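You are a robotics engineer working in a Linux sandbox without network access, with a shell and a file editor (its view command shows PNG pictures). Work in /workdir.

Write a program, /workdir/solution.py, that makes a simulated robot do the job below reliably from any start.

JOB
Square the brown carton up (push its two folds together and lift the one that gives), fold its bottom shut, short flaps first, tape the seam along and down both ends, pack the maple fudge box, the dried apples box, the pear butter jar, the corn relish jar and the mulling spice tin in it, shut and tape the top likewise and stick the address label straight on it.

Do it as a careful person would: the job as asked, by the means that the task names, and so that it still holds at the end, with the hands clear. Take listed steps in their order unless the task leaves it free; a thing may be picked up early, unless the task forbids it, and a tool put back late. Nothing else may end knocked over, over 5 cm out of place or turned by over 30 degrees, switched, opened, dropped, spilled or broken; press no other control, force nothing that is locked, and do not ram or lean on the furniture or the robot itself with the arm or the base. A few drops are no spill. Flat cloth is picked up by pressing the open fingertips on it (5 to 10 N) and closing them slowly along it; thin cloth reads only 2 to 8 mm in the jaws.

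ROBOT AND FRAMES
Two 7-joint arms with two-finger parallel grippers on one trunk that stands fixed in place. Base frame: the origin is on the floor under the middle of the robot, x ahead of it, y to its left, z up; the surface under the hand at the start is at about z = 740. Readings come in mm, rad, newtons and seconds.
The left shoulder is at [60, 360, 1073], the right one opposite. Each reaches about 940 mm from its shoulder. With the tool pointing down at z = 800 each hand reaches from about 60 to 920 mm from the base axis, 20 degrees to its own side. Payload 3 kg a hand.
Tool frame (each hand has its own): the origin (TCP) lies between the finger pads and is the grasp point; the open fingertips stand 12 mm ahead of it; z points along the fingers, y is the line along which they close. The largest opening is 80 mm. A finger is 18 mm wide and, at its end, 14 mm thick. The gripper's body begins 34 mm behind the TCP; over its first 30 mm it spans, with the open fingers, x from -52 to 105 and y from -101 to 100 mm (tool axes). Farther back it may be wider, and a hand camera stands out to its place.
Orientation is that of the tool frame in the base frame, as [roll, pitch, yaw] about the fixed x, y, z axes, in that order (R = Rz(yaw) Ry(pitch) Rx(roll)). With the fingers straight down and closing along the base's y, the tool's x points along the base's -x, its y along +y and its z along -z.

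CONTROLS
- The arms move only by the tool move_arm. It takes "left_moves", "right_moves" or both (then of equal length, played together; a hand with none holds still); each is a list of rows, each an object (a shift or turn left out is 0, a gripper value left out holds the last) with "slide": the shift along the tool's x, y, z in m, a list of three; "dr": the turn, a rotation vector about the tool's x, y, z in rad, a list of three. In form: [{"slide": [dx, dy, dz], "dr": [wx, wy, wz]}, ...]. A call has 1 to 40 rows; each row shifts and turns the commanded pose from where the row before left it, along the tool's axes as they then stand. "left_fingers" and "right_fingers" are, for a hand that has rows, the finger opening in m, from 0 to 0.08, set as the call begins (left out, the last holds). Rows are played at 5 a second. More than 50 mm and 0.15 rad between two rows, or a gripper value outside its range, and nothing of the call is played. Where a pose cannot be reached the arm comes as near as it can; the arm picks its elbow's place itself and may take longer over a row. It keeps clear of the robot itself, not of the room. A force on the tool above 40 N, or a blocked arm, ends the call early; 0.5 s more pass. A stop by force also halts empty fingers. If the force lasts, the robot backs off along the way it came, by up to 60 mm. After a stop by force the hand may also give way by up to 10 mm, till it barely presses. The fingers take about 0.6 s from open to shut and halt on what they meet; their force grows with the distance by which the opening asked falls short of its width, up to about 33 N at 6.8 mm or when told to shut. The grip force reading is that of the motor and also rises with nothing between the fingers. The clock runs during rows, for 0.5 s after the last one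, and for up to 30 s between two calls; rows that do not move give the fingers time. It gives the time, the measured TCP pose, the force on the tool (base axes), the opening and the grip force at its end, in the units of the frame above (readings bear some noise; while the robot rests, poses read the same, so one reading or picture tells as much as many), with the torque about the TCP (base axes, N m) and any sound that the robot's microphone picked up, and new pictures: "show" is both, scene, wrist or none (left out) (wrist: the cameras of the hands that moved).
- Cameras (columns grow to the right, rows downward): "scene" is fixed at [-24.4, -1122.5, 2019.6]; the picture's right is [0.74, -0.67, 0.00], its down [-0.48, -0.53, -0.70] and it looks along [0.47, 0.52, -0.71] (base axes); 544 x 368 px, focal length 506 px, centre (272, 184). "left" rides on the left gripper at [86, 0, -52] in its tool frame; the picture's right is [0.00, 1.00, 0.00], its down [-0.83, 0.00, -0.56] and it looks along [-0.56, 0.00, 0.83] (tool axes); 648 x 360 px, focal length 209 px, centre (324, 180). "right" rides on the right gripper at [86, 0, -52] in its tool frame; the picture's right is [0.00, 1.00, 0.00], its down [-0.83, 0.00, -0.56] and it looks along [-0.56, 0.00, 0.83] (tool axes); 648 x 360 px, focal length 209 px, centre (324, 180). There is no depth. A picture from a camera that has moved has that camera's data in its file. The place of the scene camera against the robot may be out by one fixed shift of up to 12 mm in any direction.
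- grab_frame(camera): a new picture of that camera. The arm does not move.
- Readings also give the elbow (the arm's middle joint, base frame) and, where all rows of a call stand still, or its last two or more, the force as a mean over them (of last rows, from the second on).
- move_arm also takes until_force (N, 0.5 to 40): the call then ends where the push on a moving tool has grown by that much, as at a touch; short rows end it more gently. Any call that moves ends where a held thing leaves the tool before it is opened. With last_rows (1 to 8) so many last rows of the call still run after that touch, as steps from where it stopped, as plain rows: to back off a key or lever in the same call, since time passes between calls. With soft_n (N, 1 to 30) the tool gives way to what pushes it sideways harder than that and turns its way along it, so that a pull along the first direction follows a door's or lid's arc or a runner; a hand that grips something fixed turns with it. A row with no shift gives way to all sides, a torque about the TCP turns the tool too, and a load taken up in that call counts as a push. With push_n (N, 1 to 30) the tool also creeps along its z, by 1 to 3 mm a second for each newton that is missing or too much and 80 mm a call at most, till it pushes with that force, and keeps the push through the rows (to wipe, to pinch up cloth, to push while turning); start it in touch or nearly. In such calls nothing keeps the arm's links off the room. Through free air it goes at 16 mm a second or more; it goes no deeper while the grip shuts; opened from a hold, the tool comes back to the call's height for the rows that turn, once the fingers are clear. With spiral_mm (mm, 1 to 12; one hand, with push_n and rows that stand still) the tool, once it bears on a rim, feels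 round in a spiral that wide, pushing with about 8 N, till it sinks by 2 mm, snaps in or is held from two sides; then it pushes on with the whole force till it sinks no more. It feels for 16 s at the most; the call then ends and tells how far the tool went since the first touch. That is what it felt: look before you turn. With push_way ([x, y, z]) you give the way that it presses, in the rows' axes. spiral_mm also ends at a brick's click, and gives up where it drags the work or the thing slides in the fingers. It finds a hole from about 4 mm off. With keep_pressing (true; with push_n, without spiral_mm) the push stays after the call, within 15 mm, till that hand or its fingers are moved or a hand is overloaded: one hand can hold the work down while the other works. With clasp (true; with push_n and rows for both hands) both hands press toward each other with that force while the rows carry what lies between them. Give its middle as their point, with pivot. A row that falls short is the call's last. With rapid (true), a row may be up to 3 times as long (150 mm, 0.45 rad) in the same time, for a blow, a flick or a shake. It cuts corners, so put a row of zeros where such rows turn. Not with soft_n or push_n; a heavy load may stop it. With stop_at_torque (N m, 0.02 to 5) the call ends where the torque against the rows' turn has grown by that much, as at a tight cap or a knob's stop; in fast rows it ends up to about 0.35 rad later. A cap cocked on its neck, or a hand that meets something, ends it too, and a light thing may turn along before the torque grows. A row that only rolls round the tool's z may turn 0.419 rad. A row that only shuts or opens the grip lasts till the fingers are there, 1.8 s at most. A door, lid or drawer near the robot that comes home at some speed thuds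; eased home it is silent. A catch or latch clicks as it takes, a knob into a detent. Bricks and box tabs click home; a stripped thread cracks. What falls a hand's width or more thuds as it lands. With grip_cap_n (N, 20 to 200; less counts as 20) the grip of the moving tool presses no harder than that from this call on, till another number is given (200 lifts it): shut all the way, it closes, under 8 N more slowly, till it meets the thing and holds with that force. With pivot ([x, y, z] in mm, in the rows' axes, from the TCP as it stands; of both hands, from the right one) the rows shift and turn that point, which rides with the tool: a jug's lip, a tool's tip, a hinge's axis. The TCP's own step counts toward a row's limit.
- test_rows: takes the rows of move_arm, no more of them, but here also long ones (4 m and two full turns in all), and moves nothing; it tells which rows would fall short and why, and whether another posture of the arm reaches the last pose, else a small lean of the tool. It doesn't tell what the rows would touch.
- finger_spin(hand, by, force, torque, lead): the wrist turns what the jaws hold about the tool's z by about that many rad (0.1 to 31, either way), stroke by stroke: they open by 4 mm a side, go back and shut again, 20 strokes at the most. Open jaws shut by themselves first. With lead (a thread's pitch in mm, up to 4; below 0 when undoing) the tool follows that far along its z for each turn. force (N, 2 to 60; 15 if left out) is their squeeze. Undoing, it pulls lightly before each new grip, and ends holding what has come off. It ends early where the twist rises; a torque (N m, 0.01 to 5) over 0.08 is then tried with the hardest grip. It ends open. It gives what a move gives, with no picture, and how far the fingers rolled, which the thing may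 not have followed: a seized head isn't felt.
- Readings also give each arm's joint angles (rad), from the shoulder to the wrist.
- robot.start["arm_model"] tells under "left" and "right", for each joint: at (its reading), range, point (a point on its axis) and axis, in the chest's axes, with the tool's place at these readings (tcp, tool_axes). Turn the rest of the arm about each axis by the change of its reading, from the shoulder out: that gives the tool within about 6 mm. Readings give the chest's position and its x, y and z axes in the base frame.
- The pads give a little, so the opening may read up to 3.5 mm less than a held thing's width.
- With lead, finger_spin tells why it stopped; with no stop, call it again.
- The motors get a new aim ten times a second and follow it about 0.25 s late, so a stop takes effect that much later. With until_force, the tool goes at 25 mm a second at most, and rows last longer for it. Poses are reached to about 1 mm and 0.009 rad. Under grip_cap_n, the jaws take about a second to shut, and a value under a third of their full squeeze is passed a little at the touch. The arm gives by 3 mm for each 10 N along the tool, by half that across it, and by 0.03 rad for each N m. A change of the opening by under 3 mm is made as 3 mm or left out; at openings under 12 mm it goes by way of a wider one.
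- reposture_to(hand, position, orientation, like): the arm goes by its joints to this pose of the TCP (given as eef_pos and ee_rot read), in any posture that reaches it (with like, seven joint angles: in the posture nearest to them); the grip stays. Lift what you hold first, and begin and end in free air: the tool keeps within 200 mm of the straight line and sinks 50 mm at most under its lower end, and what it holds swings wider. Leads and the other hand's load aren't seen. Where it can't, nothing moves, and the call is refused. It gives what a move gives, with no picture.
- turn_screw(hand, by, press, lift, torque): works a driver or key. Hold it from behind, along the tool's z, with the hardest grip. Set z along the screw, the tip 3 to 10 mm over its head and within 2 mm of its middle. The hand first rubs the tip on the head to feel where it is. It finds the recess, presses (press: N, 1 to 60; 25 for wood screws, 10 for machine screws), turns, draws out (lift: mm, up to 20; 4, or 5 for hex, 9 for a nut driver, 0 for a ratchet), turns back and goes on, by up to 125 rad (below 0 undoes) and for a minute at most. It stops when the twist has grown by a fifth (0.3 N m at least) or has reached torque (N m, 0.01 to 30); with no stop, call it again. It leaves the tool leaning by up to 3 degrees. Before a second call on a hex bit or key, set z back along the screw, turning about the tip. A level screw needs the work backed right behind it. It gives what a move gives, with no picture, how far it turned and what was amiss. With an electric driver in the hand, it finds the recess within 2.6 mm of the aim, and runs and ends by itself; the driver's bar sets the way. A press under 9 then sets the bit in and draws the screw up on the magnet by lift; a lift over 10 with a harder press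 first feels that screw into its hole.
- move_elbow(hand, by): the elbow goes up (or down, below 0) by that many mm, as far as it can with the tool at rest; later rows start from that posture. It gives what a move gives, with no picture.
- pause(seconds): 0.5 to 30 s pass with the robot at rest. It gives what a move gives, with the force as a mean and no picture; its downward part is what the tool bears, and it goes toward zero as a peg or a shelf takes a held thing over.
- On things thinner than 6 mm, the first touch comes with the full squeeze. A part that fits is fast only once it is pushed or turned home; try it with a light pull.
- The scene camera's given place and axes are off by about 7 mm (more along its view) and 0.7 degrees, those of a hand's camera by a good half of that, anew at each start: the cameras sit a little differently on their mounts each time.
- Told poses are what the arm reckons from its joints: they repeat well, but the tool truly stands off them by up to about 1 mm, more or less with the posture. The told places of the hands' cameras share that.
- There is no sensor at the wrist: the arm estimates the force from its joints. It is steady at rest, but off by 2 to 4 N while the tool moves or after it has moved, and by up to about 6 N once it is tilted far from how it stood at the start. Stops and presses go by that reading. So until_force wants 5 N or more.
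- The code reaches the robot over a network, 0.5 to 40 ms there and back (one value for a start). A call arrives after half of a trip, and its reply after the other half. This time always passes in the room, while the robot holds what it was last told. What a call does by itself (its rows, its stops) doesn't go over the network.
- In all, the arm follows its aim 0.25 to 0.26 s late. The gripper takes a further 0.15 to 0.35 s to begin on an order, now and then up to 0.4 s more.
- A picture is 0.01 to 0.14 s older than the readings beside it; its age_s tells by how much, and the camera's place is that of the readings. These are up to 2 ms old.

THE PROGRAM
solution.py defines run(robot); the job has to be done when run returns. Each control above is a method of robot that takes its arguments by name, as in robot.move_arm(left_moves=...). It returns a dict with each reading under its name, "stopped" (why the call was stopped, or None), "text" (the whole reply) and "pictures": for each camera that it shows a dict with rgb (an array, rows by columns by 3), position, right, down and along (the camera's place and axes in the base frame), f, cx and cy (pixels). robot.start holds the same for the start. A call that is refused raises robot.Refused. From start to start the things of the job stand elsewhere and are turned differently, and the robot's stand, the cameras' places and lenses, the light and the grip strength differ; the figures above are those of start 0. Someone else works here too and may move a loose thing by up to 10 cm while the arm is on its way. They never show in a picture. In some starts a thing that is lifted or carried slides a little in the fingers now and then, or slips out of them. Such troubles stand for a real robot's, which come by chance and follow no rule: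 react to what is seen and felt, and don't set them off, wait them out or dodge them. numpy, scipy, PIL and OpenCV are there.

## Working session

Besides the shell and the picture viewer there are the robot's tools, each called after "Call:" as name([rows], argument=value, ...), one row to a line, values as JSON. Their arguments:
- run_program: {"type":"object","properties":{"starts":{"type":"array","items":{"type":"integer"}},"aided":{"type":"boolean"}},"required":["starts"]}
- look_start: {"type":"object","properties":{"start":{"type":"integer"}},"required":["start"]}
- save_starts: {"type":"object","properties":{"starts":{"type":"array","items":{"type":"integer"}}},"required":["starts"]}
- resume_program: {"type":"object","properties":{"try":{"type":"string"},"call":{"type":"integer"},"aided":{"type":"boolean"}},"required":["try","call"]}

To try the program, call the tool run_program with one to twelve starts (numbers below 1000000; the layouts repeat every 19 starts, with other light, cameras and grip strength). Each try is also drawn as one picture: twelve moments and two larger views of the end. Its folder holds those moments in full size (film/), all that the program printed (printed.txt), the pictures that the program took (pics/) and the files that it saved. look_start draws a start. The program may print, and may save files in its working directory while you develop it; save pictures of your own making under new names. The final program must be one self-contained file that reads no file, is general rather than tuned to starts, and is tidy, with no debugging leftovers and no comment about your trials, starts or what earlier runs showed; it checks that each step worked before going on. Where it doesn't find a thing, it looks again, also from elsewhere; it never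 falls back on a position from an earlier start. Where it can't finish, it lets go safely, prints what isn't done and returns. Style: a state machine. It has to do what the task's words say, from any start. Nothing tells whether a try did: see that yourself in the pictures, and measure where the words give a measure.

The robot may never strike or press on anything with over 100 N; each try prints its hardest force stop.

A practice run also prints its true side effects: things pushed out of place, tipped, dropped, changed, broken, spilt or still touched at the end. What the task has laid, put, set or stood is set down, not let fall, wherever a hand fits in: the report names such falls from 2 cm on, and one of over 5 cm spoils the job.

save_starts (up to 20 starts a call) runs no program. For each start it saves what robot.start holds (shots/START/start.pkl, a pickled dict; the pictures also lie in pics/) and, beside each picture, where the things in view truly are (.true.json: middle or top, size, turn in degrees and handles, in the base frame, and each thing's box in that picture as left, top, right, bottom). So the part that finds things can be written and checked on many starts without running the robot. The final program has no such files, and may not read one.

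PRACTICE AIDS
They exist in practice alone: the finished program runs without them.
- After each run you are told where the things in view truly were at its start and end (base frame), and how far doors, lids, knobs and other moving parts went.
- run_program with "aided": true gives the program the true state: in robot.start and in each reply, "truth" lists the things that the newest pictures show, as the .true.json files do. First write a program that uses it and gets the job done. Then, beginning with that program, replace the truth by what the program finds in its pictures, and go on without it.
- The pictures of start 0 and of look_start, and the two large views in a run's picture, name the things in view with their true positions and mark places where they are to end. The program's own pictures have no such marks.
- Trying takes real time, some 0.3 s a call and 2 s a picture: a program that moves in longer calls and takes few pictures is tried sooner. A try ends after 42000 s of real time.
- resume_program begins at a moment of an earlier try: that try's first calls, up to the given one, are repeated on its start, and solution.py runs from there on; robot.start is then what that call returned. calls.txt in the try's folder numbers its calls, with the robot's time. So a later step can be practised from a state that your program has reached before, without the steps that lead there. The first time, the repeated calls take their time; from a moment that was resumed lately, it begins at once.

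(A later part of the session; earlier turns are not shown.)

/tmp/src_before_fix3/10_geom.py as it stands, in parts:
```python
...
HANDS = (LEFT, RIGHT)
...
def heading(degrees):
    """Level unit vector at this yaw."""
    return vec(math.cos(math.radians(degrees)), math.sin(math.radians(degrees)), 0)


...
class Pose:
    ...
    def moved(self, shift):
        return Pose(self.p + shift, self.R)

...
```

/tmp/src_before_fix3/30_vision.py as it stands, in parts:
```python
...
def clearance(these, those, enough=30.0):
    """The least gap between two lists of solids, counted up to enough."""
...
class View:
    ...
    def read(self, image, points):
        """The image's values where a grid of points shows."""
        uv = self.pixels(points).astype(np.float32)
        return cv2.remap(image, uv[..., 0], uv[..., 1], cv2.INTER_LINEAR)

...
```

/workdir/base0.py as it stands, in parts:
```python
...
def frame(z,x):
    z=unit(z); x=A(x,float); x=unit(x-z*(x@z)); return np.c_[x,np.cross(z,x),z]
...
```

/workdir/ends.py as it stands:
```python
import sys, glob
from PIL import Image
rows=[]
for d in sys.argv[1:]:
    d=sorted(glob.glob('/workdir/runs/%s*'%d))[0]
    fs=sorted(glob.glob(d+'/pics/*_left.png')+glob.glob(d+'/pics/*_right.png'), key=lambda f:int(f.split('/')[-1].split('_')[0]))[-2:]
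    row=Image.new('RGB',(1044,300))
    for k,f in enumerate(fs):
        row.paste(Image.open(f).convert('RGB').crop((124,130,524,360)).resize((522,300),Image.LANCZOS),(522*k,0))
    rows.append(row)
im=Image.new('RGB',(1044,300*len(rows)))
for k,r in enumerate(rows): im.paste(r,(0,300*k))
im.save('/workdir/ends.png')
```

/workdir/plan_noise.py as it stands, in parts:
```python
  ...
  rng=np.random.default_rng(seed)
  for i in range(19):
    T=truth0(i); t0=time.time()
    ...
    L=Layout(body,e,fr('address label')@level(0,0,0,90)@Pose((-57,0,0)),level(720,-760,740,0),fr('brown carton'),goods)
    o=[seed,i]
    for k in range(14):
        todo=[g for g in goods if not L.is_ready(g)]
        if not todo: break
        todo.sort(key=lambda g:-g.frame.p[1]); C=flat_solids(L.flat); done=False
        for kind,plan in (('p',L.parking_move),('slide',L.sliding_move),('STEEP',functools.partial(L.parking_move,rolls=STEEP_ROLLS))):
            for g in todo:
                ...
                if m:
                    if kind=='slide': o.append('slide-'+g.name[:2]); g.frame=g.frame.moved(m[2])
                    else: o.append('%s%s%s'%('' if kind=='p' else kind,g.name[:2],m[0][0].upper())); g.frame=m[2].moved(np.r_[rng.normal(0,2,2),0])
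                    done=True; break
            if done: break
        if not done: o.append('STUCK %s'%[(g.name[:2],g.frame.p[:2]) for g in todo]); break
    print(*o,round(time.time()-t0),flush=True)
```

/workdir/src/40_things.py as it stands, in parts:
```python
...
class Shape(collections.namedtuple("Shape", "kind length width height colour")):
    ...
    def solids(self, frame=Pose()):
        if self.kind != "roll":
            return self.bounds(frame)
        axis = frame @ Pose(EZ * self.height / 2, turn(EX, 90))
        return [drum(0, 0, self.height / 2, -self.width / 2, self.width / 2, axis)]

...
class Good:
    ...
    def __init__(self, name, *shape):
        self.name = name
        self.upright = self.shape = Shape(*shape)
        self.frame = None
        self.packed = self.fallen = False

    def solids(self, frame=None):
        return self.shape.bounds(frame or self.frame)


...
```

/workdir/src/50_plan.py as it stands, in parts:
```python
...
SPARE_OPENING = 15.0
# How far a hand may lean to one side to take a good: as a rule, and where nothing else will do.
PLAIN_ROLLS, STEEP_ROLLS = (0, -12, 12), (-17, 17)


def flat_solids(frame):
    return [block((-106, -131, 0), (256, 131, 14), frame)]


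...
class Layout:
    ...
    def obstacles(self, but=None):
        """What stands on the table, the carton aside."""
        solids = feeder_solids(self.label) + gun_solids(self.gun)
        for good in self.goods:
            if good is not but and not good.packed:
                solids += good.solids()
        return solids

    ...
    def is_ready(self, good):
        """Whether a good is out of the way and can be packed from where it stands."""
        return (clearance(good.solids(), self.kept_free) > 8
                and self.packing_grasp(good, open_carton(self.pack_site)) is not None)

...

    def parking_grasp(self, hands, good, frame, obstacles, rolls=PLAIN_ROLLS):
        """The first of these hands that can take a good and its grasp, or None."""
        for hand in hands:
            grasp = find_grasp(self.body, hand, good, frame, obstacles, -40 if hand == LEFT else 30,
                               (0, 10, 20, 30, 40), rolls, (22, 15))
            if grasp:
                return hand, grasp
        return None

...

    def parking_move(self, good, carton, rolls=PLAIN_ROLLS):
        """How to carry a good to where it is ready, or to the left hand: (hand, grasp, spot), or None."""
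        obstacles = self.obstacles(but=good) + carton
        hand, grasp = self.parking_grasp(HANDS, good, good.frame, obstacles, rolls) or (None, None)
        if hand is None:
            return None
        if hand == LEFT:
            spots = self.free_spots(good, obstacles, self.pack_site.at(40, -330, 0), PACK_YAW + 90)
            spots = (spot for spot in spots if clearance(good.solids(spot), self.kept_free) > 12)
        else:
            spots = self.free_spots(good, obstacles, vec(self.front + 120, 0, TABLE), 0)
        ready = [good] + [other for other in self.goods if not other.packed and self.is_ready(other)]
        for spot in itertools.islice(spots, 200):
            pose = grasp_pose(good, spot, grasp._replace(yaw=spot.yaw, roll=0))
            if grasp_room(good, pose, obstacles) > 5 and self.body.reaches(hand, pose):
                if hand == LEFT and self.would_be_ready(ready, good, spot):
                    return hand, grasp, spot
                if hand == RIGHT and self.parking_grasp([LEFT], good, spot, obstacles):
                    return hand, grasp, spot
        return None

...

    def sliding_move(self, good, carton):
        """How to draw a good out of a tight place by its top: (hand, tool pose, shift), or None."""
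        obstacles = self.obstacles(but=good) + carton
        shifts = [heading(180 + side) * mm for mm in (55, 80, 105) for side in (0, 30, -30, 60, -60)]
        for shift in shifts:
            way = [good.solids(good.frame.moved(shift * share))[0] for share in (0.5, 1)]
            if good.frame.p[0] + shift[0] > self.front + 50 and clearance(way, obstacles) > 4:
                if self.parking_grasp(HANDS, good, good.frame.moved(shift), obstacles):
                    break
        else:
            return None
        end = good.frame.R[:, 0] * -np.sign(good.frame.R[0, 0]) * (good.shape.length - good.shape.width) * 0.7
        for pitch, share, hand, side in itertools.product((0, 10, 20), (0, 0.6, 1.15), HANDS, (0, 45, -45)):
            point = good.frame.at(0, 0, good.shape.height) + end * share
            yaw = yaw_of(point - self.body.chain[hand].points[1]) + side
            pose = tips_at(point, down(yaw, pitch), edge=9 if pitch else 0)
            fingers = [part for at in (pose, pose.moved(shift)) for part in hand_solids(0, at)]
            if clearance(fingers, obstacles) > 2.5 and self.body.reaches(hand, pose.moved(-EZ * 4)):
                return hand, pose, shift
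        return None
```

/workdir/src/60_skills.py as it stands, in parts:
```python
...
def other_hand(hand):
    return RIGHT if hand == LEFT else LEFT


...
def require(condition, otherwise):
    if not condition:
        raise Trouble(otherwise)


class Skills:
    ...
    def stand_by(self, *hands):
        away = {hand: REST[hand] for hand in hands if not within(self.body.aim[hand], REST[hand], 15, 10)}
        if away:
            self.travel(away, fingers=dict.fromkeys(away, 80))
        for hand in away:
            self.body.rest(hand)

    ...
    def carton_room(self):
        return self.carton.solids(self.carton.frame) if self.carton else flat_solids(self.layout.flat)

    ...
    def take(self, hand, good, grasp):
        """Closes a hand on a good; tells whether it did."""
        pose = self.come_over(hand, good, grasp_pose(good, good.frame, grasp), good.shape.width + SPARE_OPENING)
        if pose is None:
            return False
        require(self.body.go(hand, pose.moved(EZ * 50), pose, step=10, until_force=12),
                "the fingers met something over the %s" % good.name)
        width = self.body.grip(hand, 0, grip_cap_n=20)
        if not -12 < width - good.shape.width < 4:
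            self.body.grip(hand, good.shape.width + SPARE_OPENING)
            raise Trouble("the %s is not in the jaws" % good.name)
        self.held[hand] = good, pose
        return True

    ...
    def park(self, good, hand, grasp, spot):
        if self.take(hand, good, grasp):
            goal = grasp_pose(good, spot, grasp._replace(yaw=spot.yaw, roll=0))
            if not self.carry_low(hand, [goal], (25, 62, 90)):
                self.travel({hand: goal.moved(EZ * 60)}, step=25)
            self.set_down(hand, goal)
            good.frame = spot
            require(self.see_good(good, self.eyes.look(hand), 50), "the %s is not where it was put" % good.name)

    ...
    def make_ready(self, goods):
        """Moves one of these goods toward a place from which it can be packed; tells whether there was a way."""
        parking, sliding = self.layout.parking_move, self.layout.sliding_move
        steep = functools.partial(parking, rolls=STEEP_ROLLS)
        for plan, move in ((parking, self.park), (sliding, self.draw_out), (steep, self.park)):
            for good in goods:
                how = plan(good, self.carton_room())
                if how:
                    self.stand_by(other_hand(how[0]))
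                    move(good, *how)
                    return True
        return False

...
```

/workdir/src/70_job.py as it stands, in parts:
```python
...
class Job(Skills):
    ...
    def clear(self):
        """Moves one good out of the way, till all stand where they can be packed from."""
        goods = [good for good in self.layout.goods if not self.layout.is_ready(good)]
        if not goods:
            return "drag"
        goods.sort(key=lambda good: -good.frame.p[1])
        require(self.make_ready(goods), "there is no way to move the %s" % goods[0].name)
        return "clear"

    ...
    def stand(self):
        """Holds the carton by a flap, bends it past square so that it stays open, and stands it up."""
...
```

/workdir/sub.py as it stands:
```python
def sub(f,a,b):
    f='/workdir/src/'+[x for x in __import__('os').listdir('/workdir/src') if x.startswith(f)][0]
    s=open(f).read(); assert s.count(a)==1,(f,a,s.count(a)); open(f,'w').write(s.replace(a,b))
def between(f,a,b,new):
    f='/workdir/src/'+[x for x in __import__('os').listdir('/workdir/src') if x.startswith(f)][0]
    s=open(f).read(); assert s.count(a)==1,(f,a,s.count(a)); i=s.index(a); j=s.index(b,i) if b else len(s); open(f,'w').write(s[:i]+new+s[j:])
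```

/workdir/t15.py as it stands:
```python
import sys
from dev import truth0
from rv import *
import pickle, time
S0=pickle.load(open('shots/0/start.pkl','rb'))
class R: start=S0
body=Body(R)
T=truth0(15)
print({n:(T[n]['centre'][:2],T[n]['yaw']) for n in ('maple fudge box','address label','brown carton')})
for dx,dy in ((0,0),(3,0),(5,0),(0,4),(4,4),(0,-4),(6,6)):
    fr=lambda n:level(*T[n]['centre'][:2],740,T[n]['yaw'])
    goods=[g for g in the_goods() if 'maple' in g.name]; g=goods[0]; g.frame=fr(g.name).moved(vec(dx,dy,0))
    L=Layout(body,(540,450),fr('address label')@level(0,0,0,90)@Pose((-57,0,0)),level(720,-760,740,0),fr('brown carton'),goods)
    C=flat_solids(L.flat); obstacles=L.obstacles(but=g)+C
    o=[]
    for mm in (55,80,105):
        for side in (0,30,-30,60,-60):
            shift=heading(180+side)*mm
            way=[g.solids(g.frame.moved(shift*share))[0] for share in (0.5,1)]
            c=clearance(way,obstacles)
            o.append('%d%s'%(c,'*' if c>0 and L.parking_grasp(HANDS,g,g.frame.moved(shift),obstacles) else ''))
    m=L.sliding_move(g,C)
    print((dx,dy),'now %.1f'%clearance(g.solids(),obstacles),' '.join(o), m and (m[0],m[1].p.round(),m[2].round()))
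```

```bash
cd /workdir && cat > e.py <<'EOF'
from sub import *
sub('50','''# How far a hand may lean to one side to take a good: as a rule, and where nothing else will do.
PLAIN_ROLLS, STEEP_ROLLS = (0, -12, 12), (-17, 17)
''','''# How a hand may lean to take a good (rolls) or to draw it (pitches): as a rule, and where nothing else will do.
Leans = collections.namedtuple("Leans", "rolls pitches")
PLAIN, STEEP = Leans((0, -12, 12), (0, 10, 20)), Leans((-17, 17), (30, 40))
''')
sub('50','''obstacles, rolls=PLAIN_ROLLS):''','''obstacles, leans=PLAIN):''')
sub('50','''(0, 10, 20, 30, 40), rolls, (22, 15))''','''(0, 10, 20, 30, 40), leans.rolls, (22, 15))''')
sub('50','''carton, rolls=PLAIN_ROLLS):''','''carton, leans):''')
sub('50','''obstacles, rolls) or (None, None)''','''obstacles, leans) or (None, None)''')
sub('50','''def sliding_move(self, good, carton):''','''def sliding_move(self, good, carton, leans):''')
sub('50','''itertools.product((0, 10, 20), (0, 0.6, 1.15), HANDS''','''itertools.product(leans.pitches, (0, 0.6, 1.15), HANDS''')
between('60','''        parking, sliding = self.layout''','''        return False

    def make_way''','''        ways = (self.layout.parking_move, self.park), (self.layout.sliding_move, self.draw_out)
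        for leans, (plan, move), good in itertools.product((PLAIN, STEEP), ways, goods):
            how = plan(good, self.carton_room(), leans)
            if how:
                self.stand_by(other_hand(how[0]))
                move(good, *how)
                return True
''')
EOF
python3 e.py; sed -n 222,248p src/60_skills.py
python3 - <<'EOF'
s=open('/workdir/plan_noise.py').read()
s=s.replace("(('p',L.parking_move),('slide',L.sliding_move),('STEEP',functools.partial(L.parking_move,rolls=STEEP_ROLLS)))","(('p',lambda g,C:L.parking_move(g,C,PLAIN)),('slide',lambda g,C:L.sliding_move(g,C,PLAIN)),('STEEP',lambda g,C:L.parking_move(g,C,STEEP)),('slideSTEEP',lambda g,C:L.sliding_move(g,C,STEEP)))")
s=s.replace("if kind=='slide': o.append('slide-'+","if kind[:5]=='slide': o.append(kind+'-'+")
s=s.replace("    o=[seed,i]\n","""    o=[seed,i]
    if seed>=100:
        for _ in range(200):
            g=goods[rng.integers(5)]; f=g.frame.moved(heading(rng.uniform(0,360))*rng.uniform(40,100))
            if e[0]+40<f.p[0]<880 and f.p[1]<e[1]-45 and clearance(g.solids(f),L.obstacles(but=g)+flat_solids(L.flat))>12: g.frame=f; o.append('[%s %d %d]'%(g.name[:2],*f.p[:2])); break
""")
open('/workdir/plan_noise.py','w').write(s)
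s=open('/workdir/t15.py').read().replace("m=L.sliding_move(g,C)","m=L.sliding_move(g,C,PLAIN) or L.sliding_move(g,C,STEEP)")
open('/workdir/t15.py','w').write(s)
EOF
python3 t15.py | cut -c1-20,70-; (python3 plan_noise.py 3 100 101 102 103 > pn_a.txt 2>&1 &) ; (python3 plan_noise.py 104 105 106 107 108 > pn_b.txt 2>&1 &); sleep 400; cat pn_a.txt pn_b.txt | wc -l; grep -h "ST" pn_a.txt pn_b.txt
```

```text
            require(self.see_good(good, self.eyes.look(hand), 80), "the %s is not where it was drawn" % good.name)

    def make_ready(self, goods):
        """Moves one of these goods toward a place from which it can be packed; tells whether there was a way."""
        ways = (self.layout.parking_move, self.park), (self.layout.sliding_move, self.draw_out)
        for leans, (plan, move), good in itertools.product((PLAIN, STEEP), ways, goods):
            how = plan(good, self.carton_room(), leans)
            if how:
                self.stand_by(other_hand(how[0]))
                move(good, *how)
                return True
        return False

    def make_way(self, goods):
        """Moves a good that the open carton hinders, or first the carton if it leaves the hand no room."""
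        if not self.make_ready(goods):
            aside = self.layout.pack_site.moved(-EY * 130)
            require(not within(self.carton.frame, aside, 25, 8), "there is no way to move the %s" % goods[0].name)
            require(clearance(open_carton(aside), self.layout.obstacles()) > 0, "there is no room for the carton")
            self.carry_by_flap(FAR_END, aside)

    # ---- the carton

    def see_lying(self, views, angles, reach=30, yaws=(0,)):
        """Finds the lying carton and how far it stands open; tells whether it has stayed where it was."""
        before = self.layout.flat
        for yaw in yaws:
{'maple fudge box': 78.0], -91.0), 'brown carton': ([700.0, -202.0], -105.0)}
(0, 0) now 18.6 17 26 ('right', array([853., -28., 790.]), array([-48., -28.,   0.]))
(3, 0) now 18.5 18 26 ('right', array([853., -28., 791.]), array([-48., -28.,   0.]))
(5, 0) now 18.5 18 26 ('right', array([854., -31., 791.]), array([-48., -28.,   0.]))
(0, 4) now 14.6 14 236 ('right', array([853., -24., 790.]), array([-48., -28.,   0.]))
(4, 4) now 14.5 14 26 ('right', array([853., -27., 791.]), array([-48., -28.,   0.]))
(0, -4) now 22.6 21 36 ('right', array([853., -32., 790.]), array([-48., -28.,   0.]))
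(6, 6) now 12.5 12 236 ('right', array([855., -25., 791.]), array([-48., -28.,   0.]))
190
3 15 drL coL peL slideSTEEP-ma maR maL 6
100 9 [mu 591 232] drL coL slide-ma slide-ma STUCK [('ma', array([599.1,   6. ]))] 5
101 9 [mu 695 215] drL coL slide-ma slide-ma STUCK [('ma', array([605.7,  29.3]))] 5
102 18 [mu 781 170] peL coL maL STUCK [('dr', array([821.3, 223.8]))] 3
103 9 [pe 771 242] drL coL slide-ma slide-ma STUCK [('ma', array([605.8,  28.2]))] 6
105 7 [dr 623 252] peL maL muR muL coL STUCK [('dr', array([623.8, 252.8]))] 8
106 9 [ma 772 63] drL coL slide-ma slide-ma slide-ma STUCK [('ma', array([607.4,  63.7]))] 6
106 15 [dr 746 187] coL peL slideSTEEP-ma maR maL 6
```

```bash
cd /workdir && cat > e.py <<'EOF'
from sub import *
sub('40','''        self.packed = self.fallen = False''','''        self.parked = self.packed = self.fallen = False''')
sub('60','''            good.frame = spot
''','''            good.frame, good.parked = spot, True
''')
sub('70','''        require(self.make_ready(goods), "there is no way to move the %s" % goods[0].name)
''','''        others = [good for good in self.layout.goods if good not in goods and not good.parked]
        require(self.make_ready(goods) or self.make_ready(others), "there is no way to move the %s" % goods[0].name)
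''')
sub('70','''        """Moves one good out of the way, till all stand where they can be packed from."""''',
'''        """Moves one good out of the way, or another to make room for it, till all can be packed where they stand."""''')
EOF
python3 e.py
python3 - <<'EOF'
s=open('/workdir/plan_noise.py').read()
a=s.index("        for kind,plan in"); b=s.index("        if not done: o.append('STUCK")
body=s[a:b]
s=s[:a]+"        for todo in (todo,[g for g in L.goods if g not in todo and not g.parked]):\n"+''.join('  '+l+'\n' for l in body.splitlines())+"          if done: break\n"+s[b:]
s=s.replace("g.frame=m[2].moved(","g.parked=True; g.frame=m[2].moved(").replace("for i in range(19):","for i in (7,8,9,11,18):")
s=s.replace("[(g.name[:2],g.frame.p[:2]) for g in todo]","[(g.name[:2],L.is_ready(g),g.frame.p[:2].round()) for g in goods]")
open('/workdir/plan_noise2.py','w').write(s)
EOF
(timeout 230 python3 plan_noise2.py $(seq 100 115) > pn_a.txt 2>&1 &) ; timeout 230 python3 plan_noise2.py $(seq 120 135) > pn_b.txt 2>&1; cat pn_a.txt pn_b.txt | wc -l; grep -h "STUCK\|slide.*slide" pn_a.txt pn_b.txt | sed 's/array//g'
```

```text
151
100 9 [mu 580 239] drL coL slide-ma slide-ma peL muL STUCK [('ma', np.False_, ([598.,   2.])), ('dr', True, ([672., 213.])), ('mu', True, ([588., 259.])), ('co', True, ([801., 228.])), ('pe', True, ([595., 153.]))] 9
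101 9 [co 592 57] drL coL slide-ma slide-ma peL muL maL 7
105 9 [pe 783 239] drL coL slide-ma slide-ma peL muL STUCK [('ma', np.False_, ([604.,  29.])), ('dr', True, ([691., 248.])), ('mu', True, ([633., 186.])), ('co', True, ([608., 264.])), ('pe', True, ([781., 261.]))] 10
107 9 [dr 773 171] coL slide-ma slide-ma drL maL 5
109 9 [mu 592 245] drL coL slide-ma slide-ma peL muL STUCK [('ma', np.False_, ([605.,  32.])), ('dr', True, ([691., 203.])), ('mu', True, ([610., 264.])), ('co', True, ([797., 241.])), ('pe', True, ([597., 179.]))] 9
110 9 [pe 683 225] drL coL slide-ma slide-ma peL muL STUCK [('ma', np.False_, ([604.,  31.])), ('dr', True, ([776., 252.])), ('mu', True, ([589., 201.])), ('co', True, ([610., 262.])), ('pe', True, ([692., 195.]))] 10
113 9 [pe 678 254] drL coL slide-ma slide-ma peL muL STUCK [('ma', np.False_, ([605.,  31.])), ('dr', True, ([762., 251.])), ('mu', True, ([637., 216.])), ('co', True, ([713., 181.])), ('pe', True, ([681., 267.]))] 10
121 9 [pe 794 236] drL coL slide-ma slide-ma peL muL STUCK [('ma', np.False_, ([597.,   5.])), ('dr', True, ([696., 249.])), ('mu', True, ([624., 190.])), ('co', True, ([611., 264.])), ('pe', True, ([790., 255.]))] 9
122 9 [mu 605 236] drL coL slide-ma slide-ma peL muL maL 7
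125 9 [mu 615 246] drL coL slide-ma slide-ma peL muL maL 7
126 9 [pe 780 229] drL coL slide-ma slide-ma peL muL STUCK [('ma', np.False_, ([596.,   7.])), ('dr', True, ([693., 251.])), ('mu', True, ([635., 188.])), ('co', True, ([610., 263.])), ('pe', True, ([777., 238.]))] 9
131 9 [pe 756 200] drL coL slide-ma slide-ma peL muL STUCK [('ma', np.False_, ([606.,  35.])), ('dr', True, ([683., 249.])), ('mu', True, ([616., 189.])), ('co', True, ([781., 267.])), ('pe', True, ([599., 266.]))] 9
133 9 [mu 587 251] drL coL slide-ma slide-ma peL muL STUCK [('ma', np.False_, ([605.,  30.])), ('dr', True, ([673., 214.])), ('mu', True, ([591., 262.])), ('co', True, ([798., 222.])), ('pe', True, ([597., 158.]))] 8
```

```bash
cd /workdir && cat runs/106_start63/printed.txt | cut -c1-170 | head; grep -n "==" runs/106_start63/log.txt | cut -c1-45 | sed -n '10,40p' | tr '\n' ';'; echo; grep -l "gun has slipped\|right hand): the held thing left" runs/*/printed.txt | tr '\n' ' '; ls runs | awk -F_ '$1>=85' | wc -l
```

```text
start tape: a move was cut short: stopped in row 17 (right hand): the held thing left the tool; the commanded pose is now the measured one
check flaps: a long flap is not down
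fetch gun: the tape gun is not where it was
fetch gun: the tape gun is not where it was
fetch gun: the tape gun is not where it was
fetch gun: the tape gun is not where it was
fetch gun: the tape gun is not where it was
fetch gun: the tape gun is not where it was
Not done: tape the bottom; pack the goods; fold the top shut; tape the top; stick the label on
ended #259 t=582
96:== square #82 t=172 [  1 -14   2 136   0  ;107:== stand #93 t=207 [ 14  33  19  99 -13  ;128:== bottom_short #113 t=270 [ 37  36   9  ;137:== bottom_short #122 t=297 [ 13  -1  13 1;141:== turn #125 t=299 [ 14  26  11  83  -5  ;154:== turn #138 t=329 [ 21  13  15 103  -4  ;156:== long_flaps #138 t=329 [ 21  13  15 103;169:== check_flaps #150 t=360 [ 44  28   0 10;175:== fetch_gun #155 t=372 [ 44  28   0 107 ;185:== hang_gun #163 t=388 [ 44  28   0 107 -;191:== start_tape #167 t=405 [ 44  28   0 107;236:== recover #190 t=433 [ 44  28   0 107 -2;242:== check_flaps #194 t=440 [ 44  28   0 10;247:== recover #198 t=445 [ 44  28   0 107 -2;265:== long_flaps #216 t=491 [ 19  12  17 104;267:== shut_again #216 t=491 [ 19  12  17 104;273:== check_flaps #221 t=504 [ 40  28   3 10;279:== fetch_gun #226 t=514 [ 40  28   3 106 ;283:== recover #228 t=517 [ 40  28   3 106 -3;288:== fetch_gun #231 t=524 [ 40  28   3 106 ;292:== recover #233 t=528 [ 40  28   3 106 -3;297:== fetch_gun #236 t=535 [ 40  28   3 106 ;301:== recover #238 t=539 [ 40  28   3 106 -3;306:== fetch_gun #241 t=547 [ 40  28   3 106 ;310:== recover #243 t=551 [ 40  28   3 106 -3;315:== fetch_gun #246 t=558 [ 40  28   3 106 ;319:== recover #248 t=561 [ 41  28   3 106 -3;324:== fetch_gun #251 t=568 [ 40  28   3 106 ;328:== give_up #253 t=570 [ 41  28   3 106 -3;336:== report #259 t=582 [  1 -14   2 136   0;
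runs/060_start9/printed.txt runs/061_start9/printed.txt runs/071_start46/printed.txt runs/106_start63/printed.txt 67
```

```bash
cd /workdir && sed -n '218,241p' runs/106_start63/log.txt | cut -c1-250; ls runs/106_start63/*.bin | xargs -n1 basename | tr '\n' ' '; for r in 060_start9 071_start46; do grep "gun has slipped\|right hand): the held" runs/$r/printed.txt | cut -c1-120; done; echo; for d in runs/*/; do grep -l "== stow_gun" $d/log.txt 2>/dev/null; done | wc -l;  cat runs/*/log.txt | grep -c "== run_tape"
```

```text
  #182 t=422 R[ 896 -308  981] e[ 0.5 -1.9 -0.1] F[ 3.4 -2.8 -4. ] w22.3 heard: rip
 > roll [-112.5  -28.   -56. ] push 4.4 -1.4
  #183 t=423 R[ 896 -308  988] e[ 0.5 -1.6 -0.8] F[ 3.6 -3.1 -3.7] w22.3 
 > roll [-112.5  -20.   -56. ] push 4.7 -1.1
  #184 t=424 R[ 896 -308  997] e[ 0.8 -1.8 -0.7] F[ 1.5 -2.  -3.6] w22.3 heard: rip
 > roll [-112.5  -12.   -56. ] push 2.3 -1.0
  #185 t=425 R[ 894 -307  996] e[ 1.7 -3.1  0.2] F[ 6.4 -4.3 -2.4] w22.5 
 > roll [-109.   -13.5  -56. ] push 7.7 0.2
  #186 t=426 R[ 895 -307 1005] e[-0.1 -1.1 -0.6] F[ 1.9 -2.3 -4.6] w22.5 heard: rip
 > roll [-112.5   -4.   -56. ] push 2.8 -2.0
  #187 t=427 R[ 893 -307 1004] e[ 0.9 -2.9  0. ] F[ 6.8 -4.3 -2.2] w22.5 
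 > roll [-109.    -5.5  -56. ] push 8.1 0.4
  #188 t=428 R[ 896 -307 1010] e[ 0.5 -0.8 -0.6] F[ 2.4 -1.9 -3.4] w22.5 
 > roll [-112.5    1.8  -56. ] push 3.1 -0.8
  #189 t=429 R[ 893 -307 1010] e[ 0.8 -2.5  0.6] F[ 6.7 -3.8 -2.4] w22.5 
 > roll [-109.     0.3  -56. ] push 7.7 0.2
  #190 t=433 R[ 874 -293 1060] e[ 55.1 -31.9 -53.7] F[-1.3 -0.1  1.4] w0.0 heard: snap, thud | stopped in row 17 (right hand): the held thing left the tool; the commanded pose is now the measured one
   (54 s)
== recover #190 t=433 [ 44  28   0 107 -25  17  39] [-16  46  15  75  91  64 101]
  #191 t=435 R[ 874 -292 1060] e[-0.2  0.1  0.3] F[-1.3 -0.2  1.4] w23.9 
  #192 t=436 R[ 859 -318 1061] e[-0.6  0.5  0.4] F[-0.7  1.3 -0.1] w23.9 
  #193 t=437 R[ 859 -319 1108] e[-0.6 -0.2 -0.2] F[-1.7  0.2  0.9] w23.9 
  #194 t=440 repose R[ 540 -480 1060] e[-319.3 -161.2  -47.9] F[0.9 0.6 0.1] w23.9 
   (9 s)
ck_113_bottom_short.bin ck_122_bottom_short.bin ck_125_turn.bin ck_138_long_flaps.bin ck_138_turn.bin ck_150_check_flaps.bin ck_155_fetch_gun.bin ck_163_hang_gun.bin ck_167_start_tape.bin ck_190_recover.bin ck_194_check_flaps.bin ck_198_recover.bin ck_216_long_flaps.bin ck_216_shut_again.bin ck_221_check_flaps.bin ck_226_fetch_gun.bin ck_228_recover.bin ck_22_clear.bin ck_231_fetch_gun.bin ck_233_recover.bin ck_236_fetch_gun.bin ck_238_recover.bin ck_241_fetch_gun.bin ck_243_recover.bin ck_246_fetch_gun.bin ck_248_recover.bin ck_251_fetch_gun.bin ck_253_give_up.bin ck_259_report.bin ck_33_clear.bin ck_46_clear.bin ck_59_clear.bin ck_70_clear.bin ck_70_drag.bin ck_80_drag.bin ck_82_square.bin ck_93_stand.bin ck_9_clear.bin seen.bin tape: a move was cut short: stopped in row 14 (right hand): the held thing left the tool; the commanded pose is now the 
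tape: a move was cut short: stopped in row 33 (right hand): the held thing left the tool; the commanded pose is now the 

37
72
```

```bash
cd /workdir && cat src/[0-9]*.py > solution.py && cp solution.py final_v2.py && python3 -c "
import ast;s=open('solution.py').read();ast.parse(s);print(len(s.splitlines()),max(map(len,s.splitlines())))"; diff final_v1.py final_v2.py
```

```text
2454 119
553c553
<         self.packed = self.fallen = False
---
>         self.parked = self.packed = self.fallen = False
1003a1004,1006
> # How a hand may lean to take a good (rolls) or to draw it (pitches): as a rule, and where nothing else will do.
> Leans = collections.namedtuple("Leans", "rolls pitches")
> PLAIN, STEEP = Leans((0, -12, 12), (0, 10, 20)), Leans((-17, 17), (30, 40))
1173c1176
<     def parking_grasp(self, hands, good, frame, obstacles):
---
>     def parking_grasp(self, hands, good, frame, obstacles, leans=PLAIN):
1177c1180
<                                (0, 10, 20, 30, 40), (0, -12, 12), (22, 15))
---
>                                (0, 10, 20, 30, 40), leans.rolls, (22, 15))
1193c1196
<     def parking_move(self, good, carton):
---
>     def parking_move(self, good, carton, leans):
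1196c1199
<         hand, grasp = self.parking_grasp(HANDS, good, good.frame, obstacles) or (None, None)
---
>         hand, grasp = self.parking_grasp(HANDS, good, good.frame, obstacles, leans) or (None, None)
1227c1230
<     def sliding_move(self, good, carton):
---
>     def sliding_move(self, good, carton, leans):
1239c1242
<         for pitch, share, hand, side in itertools.product((0, 10, 20), (0, 0.6, 1.15), HANDS, (0, 45, -45)):
---
>         for pitch, share, hand, side in itertools.product(leans.pitches, (0, 0.6, 1.15), HANDS, (0, 45, -45)):
1458c1461
<             good.frame = spot
---
>             good.frame, good.parked = spot, True
1472,1478c1475,1481
<         for plan, move in ((self.layout.parking_move, self.park), (self.layout.sliding_move, self.draw_out)):
<             for good in goods:
<                 how = plan(good, self.carton_room())
<                 if how:
<                     self.stand_by(other_hand(how[0]))
<                     move(good, *how)
<                     return True
---
>         ways = (self.layout.parking_move, self.park), (self.layout.sliding_move, self.draw_out)
>         for leans, (plan, move), good in itertools.product((PLAIN, STEEP), ways, goods):
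>             how = plan(good, self.carton_room(), leans)
>             if how:
>                 self.stand_by(other_hand(how[0]))
>                 move(good, *how)
>                 return True
1886c1889
<         """Moves one good out of the way, till all stand where they can be packed from."""
---
>         """Moves one good out of the way, or another to make room for it, till all can be packed where they stand."""
1891c1894,1895
<         require(self.make_ready(goods), "there is no way to move the %s" % goods[0].name)
---
>         others = [good for good in self.layout.goods if good not in goods and not good.parked]
>         require(self.make_ready(goods) or self.make_ready(others), "there is no way to move the %s" % goods[0].name)
```

Call:
run_program(starts=[205,206,207,208,209])

```text
start 205: the program ran to its end; ended at 1178 s after 529 calls; force stops 0; side effects: maple fudge box was let fall 4 cm into its place; dried apples box was let fall 2 cm into its place; pear butter jar was let fall 2 cm into its place; corn relish jar was let fall 3 cm into its place; mulling spice tin was let fall 3 cm into its place; picture: runs/112_start205/film.png
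truly, at the start (base frame, mm): brown carton middle [700.0, -202.0, 742.0], turned -105.0 degrees; maple fudge box middle [879.0, -28.0, 758.0], turned 4.0 degrees; brown carton inside top [652.0, -189.0, 818.0], turned -105.0 degrees; dried apples box middle [697.0, 152.0, 762.0], turned 17.0 degrees; pear butter jar middle [778.0, -34.0, 763.0], turned 6.0 degrees; corn relish jar middle [718.0, 60.0, 763.0], turned -10.0 degrees; mulling spice tin middle [582.0, 203.0, 760.0], turned 22.0 degrees; address label middle [833.0, 78.0, 815.0], turned -91.0 degrees; brown carton back bottom flap middle [571.0, -322.0, 751.0], turned to 0.0 degrees (shut 90.0, open 0.0); brown carton front bottom flap middle [610.0, -178.0, 742.0], turned to 0.0 degrees (shut 90.0, open 0.0); brown carton left bottom flap middle [621.0, -150.0, 748.0], turned to 0.0 degrees (shut 90.0, open 0.0); brown carton right bottom flap middle [567.0, -352.0, 744.0], turned to -0.0 degrees (shut 90.0, open 0.0); brown carton back wall middle [661.0, -347.0, 751.0], turned to 178.0 degrees (shut 90.0, open 0.0); brown carton left wall middle [708.0, -173.0, 748.0], turned to 2.0 degrees (shut 90.0, open 0.0); brown carton right wall middle [654.0, -376.0, 744.0], turned to 2.0 degrees (shut 90.0, open 0.0); brown carton back top flap middle [752.0, -371.0, 751.0], turned to 0.0 degrees (shut 90.0, open 0.0)
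truly, at the end (base frame, mm): brown carton middle [605.0, -239.0, 797.0], turned 146.0 degrees; address label middle [664.0, -149.0, 855.0], turned -125.0 degrees; brown carton front top flap middle [627.0, -207.0, 853.0], turned to 89.8 degrees (shut 90.0, open 0.0); brown carton left top flap middle [702.0, -214.0, 849.0], turned to 89.8 degrees (shut 90.0, open 0.0); red tape gun middle [754.0, -591.0, 769.0], turned 24.0 degrees; brown carton right top flap middle [590.0, -134.0, 849.0], turned to 89.8 degrees (shut 90.0, open 0.0); brown carton left wall middle [734.0, -234.0, 797.0], turned to 87.6 degrees (shut 90.0, open 0.0); brown carton back top flap middle [665.0, -140.0, 853.0], turned to 90.1 degrees (shut 90.0, open 0.0)
truly, parts that move: brown carton back bottom flap turns from 90 (shut) to 0 (open) degrees: 0 at the start, -0.4 to 90.3 on the way, 90 at the end; brown carton front bottom flap turns from 90 (shut) to 0 (open) degrees: 0 at the start, -3.6 to 90 on the way, 90 at the end; brown carton left bottom flap turns from 90 (shut) to 0 (open) degrees: 0 at the start, 0 to 112.2 on the way, 89.7 at the end; brown carton right bottom flap turns from 90 (shut) to 0 (open) degrees: -0 at the start, -0 to 113.7 on the way, 89.7 at the end; brown carton back wall turns from 90 (shut) to 0 (open) degrees: 178 at the start, 45 to 178 on the way, 92.4 at the end; brown carton left wall turns from 90 (shut) to 0 (open) degrees: 2 at the start, 2 to 135 on the way, 87.6 at the end; brown carton right wall turns from 90 (shut) to 0 (open) degrees: 2 at the start, 2 to 135 on the way, 87.6 at the end; brown carton back top flap turns from 90 (shut) to 0 (open) degrees: 0 at the start, -152.4 to 90.3 on the way, 90.1 at the end
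survey: the label, the carton or the tape gun is not in sight
The parcel is done.

start 206: the program ran to its end; ended at 1122 s after 499 calls; force stops 0; side effects: maple fudge box was let fall 2 cm into its place; corn relish jar was let fall 2 cm into its place; mulling spice tin was let fall 3 cm into its place; picture: runs/112_start206/film.png
truly, at the start (base frame, mm): brown carton middle [714.0, -249.0, 742.0], turned -85.0 degrees; maple fudge box middle [731.0, -59.0, 758.0], turned -43.0 degrees; brown carton inside top [665.0, -253.0, 818.0], turned -85.0 degrees; dried apples box middle [721.0, 143.0, 762.0], turned 166.0 degrees; pear butter jar middle [638.0, -46.0, 763.0], turned 72.0 degrees; corn relish jar middle [648.0, 56.0, 763.0], turned 67.0 degrees; mulling spice tin middle [742.0, 244.0, 760.0], turned 120.0 degrees; address label middle [868.0, 23.0, 815.0], turned -123.0 degrees; brown carton front bottom flap middle [621.0, -257.0, 742.0], turned to 0.0 degrees (shut 90.0, open 0.0); brown carton left bottom flap middle [622.0, -226.0, 748.0], turned to 0.0 degrees (shut 90.0, open 0.0); brown carton back bottom flap middle [634.0, -406.0, 751.0], turned to 0.0 degrees (shut 90.0, open 0.0); brown carton left wall middle [712.0, -219.0, 748.0], turned to 2.0 degrees (shut 90.0, open 0.0); brown carton back wall middle [727.0, -398.0, 751.0], turned to 178.0 degrees (shut 90.0, open 0.0); brown carton left top flap middle [801.0, -211.0, 748.0], turned to 0.0 degrees (shut 90.0, open 0.0); brown carton front top flap middle [808.0, -241.0, 742.0], turned to 0.0 degrees (shut 90.0, open 0.0); brown carton back top flap middle [821.0, -390.0, 751.0], turned to 0.0 degrees (shut 90.0, open 0.0)
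truly, at the end (base frame, mm): brown carton middle [613.0, -236.0, 797.0], turned 138.0 degrees; address label middle [686.0, -165.0, 855.0], turned -134.0 degrees; brown carton front top flap middle [639.0, -208.0, 853.0], turned to 90.0 degrees (shut 90.0, open 0.0); brown carton left top flap middle [712.0, -225.0, 849.0], turned to 89.8 degrees (shut 90.0, open 0.0); brown carton left wall middle [741.0, -249.0, 797.0], turned to 87.5 degrees (shut 90.0, open 0.0); brown carton right top flap middle [612.0, -130.0, 849.0], turned to 89.8 degrees (shut 90.0, open 0.0); brown carton back top flap middle [686.0, -147.0, 853.0], turned to 90.1 degrees (shut 90.0, open 0.0); red tape gun middle [809.0, -597.0, 769.0], turned -4.0 degrees
truly, parts that move: brown carton front bottom flap turns from 90 (shut) to 0 (open) degrees: 0 at the start, -3.6 to 90 on the way, 90 at the end; brown carton left bottom flap turns from 90 (shut) to 0 (open) degrees: 0 at the start, 0 to 113 on the way, 89.7 at the end; brown carton back bottom flap turns from 90 (shut) to 0 (open) degrees: 0 at the start, -0.5 to 90.3 on the way, 90 at the end; brown carton left wall turns from 90 (shut) to 0 (open) degrees: 2 at the start, 2 to 91.1 on the way, 87.5 at the end; brown carton back wall turns from 90 (shut) to 0 (open) degrees: 178 at the start, 45 to 178 on the way, 92.5 at the end; brown carton left top flap turns from 90 (shut) to 0 (open) degrees: 0 at the start, 0 to 113.3 on the way, 89.8 at the end; brown carton front top flap turns from 90 (shut) to 0 (open) degrees: 0 at the start, -153 to 90.2 on the way, 90 at the end; brown carton back top flap turns from 90 (shut) to 0 (open) degrees: 0 at the start, -150.2 to 90.3 on the way, 90.1 at the end
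The parcel is done.

start 207: the program ran to its end; ended at 1202 s after 535 calls; force stops 0; side effects: maple fudge box was let fall 4 cm into its place; dried apples box was let fall 3 cm into its place; pear butter jar was let fall 3 cm into its place; corn relish jar was let fall 3 cm into its place; mulling spice tin was let fall 4 cm into its place; picture: runs/112_start207/film.png
truly, at the start (base frame, mm): brown carton middle [726.0, -178.0, 742.0], turned -98.0 degrees; maple fudge box middle [774.0, 85.0, 758.0], turned -73.0 degrees; brown carton inside top [677.0, -171.0, 818.0], turned -98.0 degrees; dried apples box middle [811.0, 252.0, 762.0], turned 46.0 degrees; pear butter jar middle [875.0, -26.0, 763.0], turned -108.0 degrees; corn relish jar middle [679.0, 27.0, 763.0], turned -169.0 degrees; mulling spice tin middle [652.0, 203.0, 760.0], turned 61.0 degrees; address label middle [885.0, 80.0, 815.0], turned -90.0 degrees; brown carton back bottom flap middle [612.0, -314.0, 751.0], turned to 0.0 degrees (shut 90.0, open 0.0); brown carton right bottom flap middle [612.0, -344.0, 744.0], turned to -0.0 degrees (shut 90.0, open 0.0); brown carton back wall middle [705.0, -327.0, 751.0], turned to 178.0 degrees (shut 90.0, open 0.0); brown carton front bottom flap middle [633.0, -165.0, 742.0], turned to 0.0 degrees (shut 90.0, open 0.0); brown carton left bottom flap middle [641.0, -136.0, 748.0], turned to 0.0 degrees (shut 90.0, open 0.0); brown carton right wall middle [701.0, -357.0, 744.0], turned to 2.0 degrees (shut 90.0, open 0.0); brown carton left wall middle [730.0, -149.0, 748.0], turned to 2.0 degrees (shut 90.0, open 0.0); brown carton back top flap middle [798.0, -340.0, 751.0], turned to 0.0 degrees (shut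 90.0, open 0.0)
truly, at the end (base frame, mm): brown carton middle [669.0, -199.0, 797.0], turned 144.0 degrees; address label middle [734.0, -113.0, 855.0], turned -127.0 degrees; brown carton front top flap middle [692.0, -169.0, 853.0], turned to 90.0 degrees (shut 90.0, open 0.0); red tape gun middle [774.0, -596.0, 769.0], turned 7.0 degrees; brown carton left top flap middle [767.0, -178.0, 849.0], turned to 89.8 degrees (shut 90.0, open 0.0)
truly, parts that move: brown carton back bottom flap turns from 90 (shut) to 0 (open) degrees: 0 at the start, -0.5 to 90.3 on the way, 90 at the end; brown carton right bottom flap turns from 90 (shut) to 0 (open) degrees: -0 at the start, -0 to 114.4 on the way, 89.7 at the end; brown carton back wall turns from 90 (shut) to 0 (open) degrees: 178 at the start, 45 to 178 on the way, 92.5 at the end; brown carton front bottom flap turns from 90 (shut) to 0 (open) degrees: 0 at the start, -3.6 to 90.2 on the way, 90 at the end; brown carton left bottom flap turns from 90 (shut) to 0 (open) degrees: 0 at the start, 0 to 114.4 on the way, 89.7 at the end; brown carton right wall turns from 90 (shut) to 0 (open) degrees: 2 at the start, 2 to 135 on the way, 87.5 at the end; brown carton left wall turns from 90 (shut) to 0 (open) degrees: 2 at the start, 2 to 135 on the way, 87.5 at the end; brown carton back top flap turns from 90 (shut) to 0 (open) degrees: 0 at the start, -149.7 to 90.3 on the way, 90.1 at the end
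clear: a move was cut short: out of reach
The parcel is done.

start 208: the program ran to its end; ended at 1177 s after 520 calls; force stops 0; side effects: maple fudge box was let fall 4 cm into its place; dried apples box was let fall 3 cm into its place; pear butter jar was let fall 3 cm into its place; corn relish jar was let fall 3 cm into its place; mulling spice tin was let fall 4 cm into its place; picture: runs/112_start208/film.png
truly, at the start (base frame, mm): brown carton middle [669.0, -227.0, 742.0], turned -74.0 degrees; maple fudge box middle [606.0, -9.0, 758.0], turned -4.0 degrees; brown carton inside top [621.0, -241.0, 818.0], turned -74.0 degrees; dried apples box middle [826.0, 224.0, 762.0], turned 146.0 degrees; pear butter jar middle [737.0, 107.0, 763.0], turned 10.0 degrees; corn relish jar middle [703.0, -8.0, 763.0], turned -21.0 degrees; mulling spice tin middle [705.0, 229.0, 760.0], turned -98.0 degrees; address label middle [845.0, 4.0, 815.0], turned -105.0 degrees; brown carton left bottom flap middle [574.0, -223.0, 748.0], turned to 0.0 degrees (shut 90.0, open 0.0); brown carton front bottom flap middle [579.0, -253.0, 742.0], turned to 0.0 degrees (shut 90.0, open 0.0); brown carton left wall middle [661.0, -198.0, 748.0], turned to 2.0 degrees (shut 90.0, open 0.0); brown carton back bottom flap middle [620.0, -397.0, 751.0], turned to 0.0 degrees (shut 90.0, open 0.0); brown carton back wall middle [710.0, -372.0, 751.0], turned to 178.0 degrees (shut 90.0, open 0.0); brown carton right bottom flap middle [632.0, -425.0, 744.0], turned to -0.0 degrees (shut 90.0, open 0.0); brown carton right wall middle [718.0, -401.0, 744.0], turned to 2.0 degrees (shut 90.0, open 0.0); brown carton left top flap middle [748.0, -174.0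, 748.0], turned to 0.0 degrees (shut 90.0, open 0.0)
truly, at the end (base frame, mm): brown carton middle [610.0, -233.0, 797.0], turned 148.0 degrees; address label middle [672.0, -144.0, 855.0], turned -124.0 degrees; brown carton front top flap middle [631.0, -200.0, 853.0], turned to 90.1 degrees (shut 90.0, open 0.0); brown carton left top flap middle [706.0, -204.0, 849.0], turned to 89.8 degrees (shut 90.0, open 0.0); brown carton right top flap middle [591.0, -128.0, 849.0], turned to 89.8 degrees (shut 90.0, open 0.0); brown carton left wall middle [739.0, -222.0, 797.0], turned to 87.6 degrees (shut 90.0, open 0.0); brown carton back top flap middle [666.0, -132.0, 853.0], turned to 90.1 degrees (shut 90.0, open 0.0); red tape gun middle [827.0, -586.0, 769.0], turned 8.0 degrees
truly, parts that move: brown carton left bottom flap turns from 90 (shut) to 0 (open) degrees: 0 at the start, 0 to 114.3 on the way, 89.7 at the end; brown carton front bottom flap turns from 90 (shut) to 0 (open) degrees: 0 at the start, -3.3 to 90 on the way, 90 at the end; brown carton left wall turns from 90 (shut) to 0 (open) degrees: 2 at the start, 2 to 135 on the way, 87.6 at the end; brown carton back bottom flap turns from 90 (shut) to 0 (open) degrees: 0 at the start, -0.5 to 90.3 on the way, 90 at the end; brown carton back wall turns from 90 (shut) to 0 (open) degrees: 178 at the start, 45 to 178 on the way, 92.4 at the end; brown carton right bottom flap turns from 90 (shut) to 0 (open) degrees: -0 at the start, -0 to 114 on the way, 89.7 at the end; brown carton right wall turns from 90 (shut) to 0 (open) degrees: 2 at the start, 2 to 135 on the way, 87.6 at the end; brown carton left top flap turns from 90 (shut) to 0 (open) degrees: 0 at the start, 0 to 114 on the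 way, 89.8 at the end
pack: a move was cut short: stopped in row 4 (left hand): the held thing left the tool; the commanded pose is now the measured one
The parcel is done.

start 209: the program ran to its end; ended at 1120 s after 491 calls; force stops 0; side effects: maple fudge box was let fall 3 cm into its place; dried apples box was let fall 3 cm into its place; pear butter jar was let fall 3 cm into its place; corn relish jar was let fall 3 cm into its place; mulling spice tin was let fall 4 cm into its place; picture: runs/112_start209/film.png
truly, at the start (base frame, mm): brown carton middle [713.0, -334.0, 742.0], turned -105.0 degrees; maple fudge box middle [730.0, -41.0, 758.0], turned -6.0 degrees; brown carton inside top [665.0, -321.0, 818.0], turned -105.0 degrees; dried apples box middle [689.0, 59.0, 762.0], turned -91.0 degrees; pear butter jar middle [617.0, -113.0, 763.0], turned -144.0 degrees; corn relish jar middle [612.0, 47.0, 763.0], turned -121.0 degrees; mulling spice tin middle [671.0, 160.0, 760.0], turned -81.0 degrees; address label middle [887.0, -43.0, 815.0], turned -117.0 degrees; brown carton back bottom flap middle [584.0, -455.0, 751.0], turned to 0.0 degrees (shut 90.0, open 0.0); brown carton front bottom flap middle [623.0, -310.0, 742.0], turned to 0.0 degrees (shut 90.0, open 0.0); brown carton left bottom flap middle [634.0, -282.0, 748.0], turned to 0.0 degrees (shut 90.0, open 0.0); brown carton right bottom flap middle [580.0, -485.0, 744.0], turned to -0.0 degrees (shut 90.0, open 0.0); brown carton back wall middle [675.0, -479.0, 751.0], turned to 178.0 degrees (shut 90.0, open 0.0); brown carton left wall middle [721.0, -305.0, 748.0], turned to 2.0 degrees (shut 90.0, open 0.0); brown carton right wall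 middle [667.0, -508.0, 744.0], turned to 2.0 degrees (shut 90.0, open 0.0); brown carton back top flap middle [766.0, -503.0, 751.0], turned to 0.0 degrees (shut 90.0, open 0.0)
truly, at the end (base frame, mm): brown carton middle [619.0, -238.0, 797.0], turned 142.0 degrees; address label middle [683.0, -156.0, 855.0], turned -129.0 degrees; brown carton front top flap middle [642.0, -208.0, 853.0], turned to 90.1 degrees (shut 90.0, open 0.0); brown carton left top flap middle [717.0, -219.0, 849.0], turned to 89.8 degrees (shut 90.0, open 0.0); brown carton left wall middle [748.0, -241.0, 797.0], turned to 87.6 degrees (shut 90.0, open 0.0); brown carton right top flap middle [610.0, -132.0, 849.0], turned to 89.8 degrees (shut 90.0, open 0.0); brown carton back top flap middle [685.0, -143.0, 853.0], turned to 90.2 degrees (shut 90.0, open 0.0); red tape gun middle [828.0, -618.0, 769.0], turned 14.0 degrees
truly, parts that move: brown carton back bottom flap turns from 90 (shut) to 0 (open) degrees: 0 at the start, -0.4 to 90.3 on the way, 90 at the end; brown carton front bottom flap turns from 90 (shut) to 0 (open) degrees: 0 at the start, -3.6 to 90.2 on the way, 90 at the end; brown carton left bottom flap turns from 90 (shut) to 0 (open) degrees: 0 at the start, 0 to 113.8 on the way, 89.7 at the end; brown carton right bottom flap turns from 90 (shut) to 0 (open) degrees: -0 at the start, -0 to 114.9 on the way, 89.7 at the end; brown carton back wall turns from 90 (shut) to 0 (open) degrees: 178 at the start, 45 to 178 on the way, 92.4 at the end; brown carton left wall turns from 90 (shut) to 0 (open) degrees: 2 at the start, 2 to 135 on the way, 87.6 at the end; brown carton right wall turns from 90 (shut) to 0 (open) degrees: 2 at the start, 2 to 135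 on the way, 87.6 at the end; brown carton back top flap turns from 90 (shut) to 0 (open) degrees: 0 at the start, -150.8 to 90.3 on the way, 90.2 at the end
The parcel is done.
```

```bash
cd /workdir && cmp solution.py final_v2.py && python3 ends.py 112_start205 112_start206 112_start207 112_start208 112_start209
```

```text
(no output)
```

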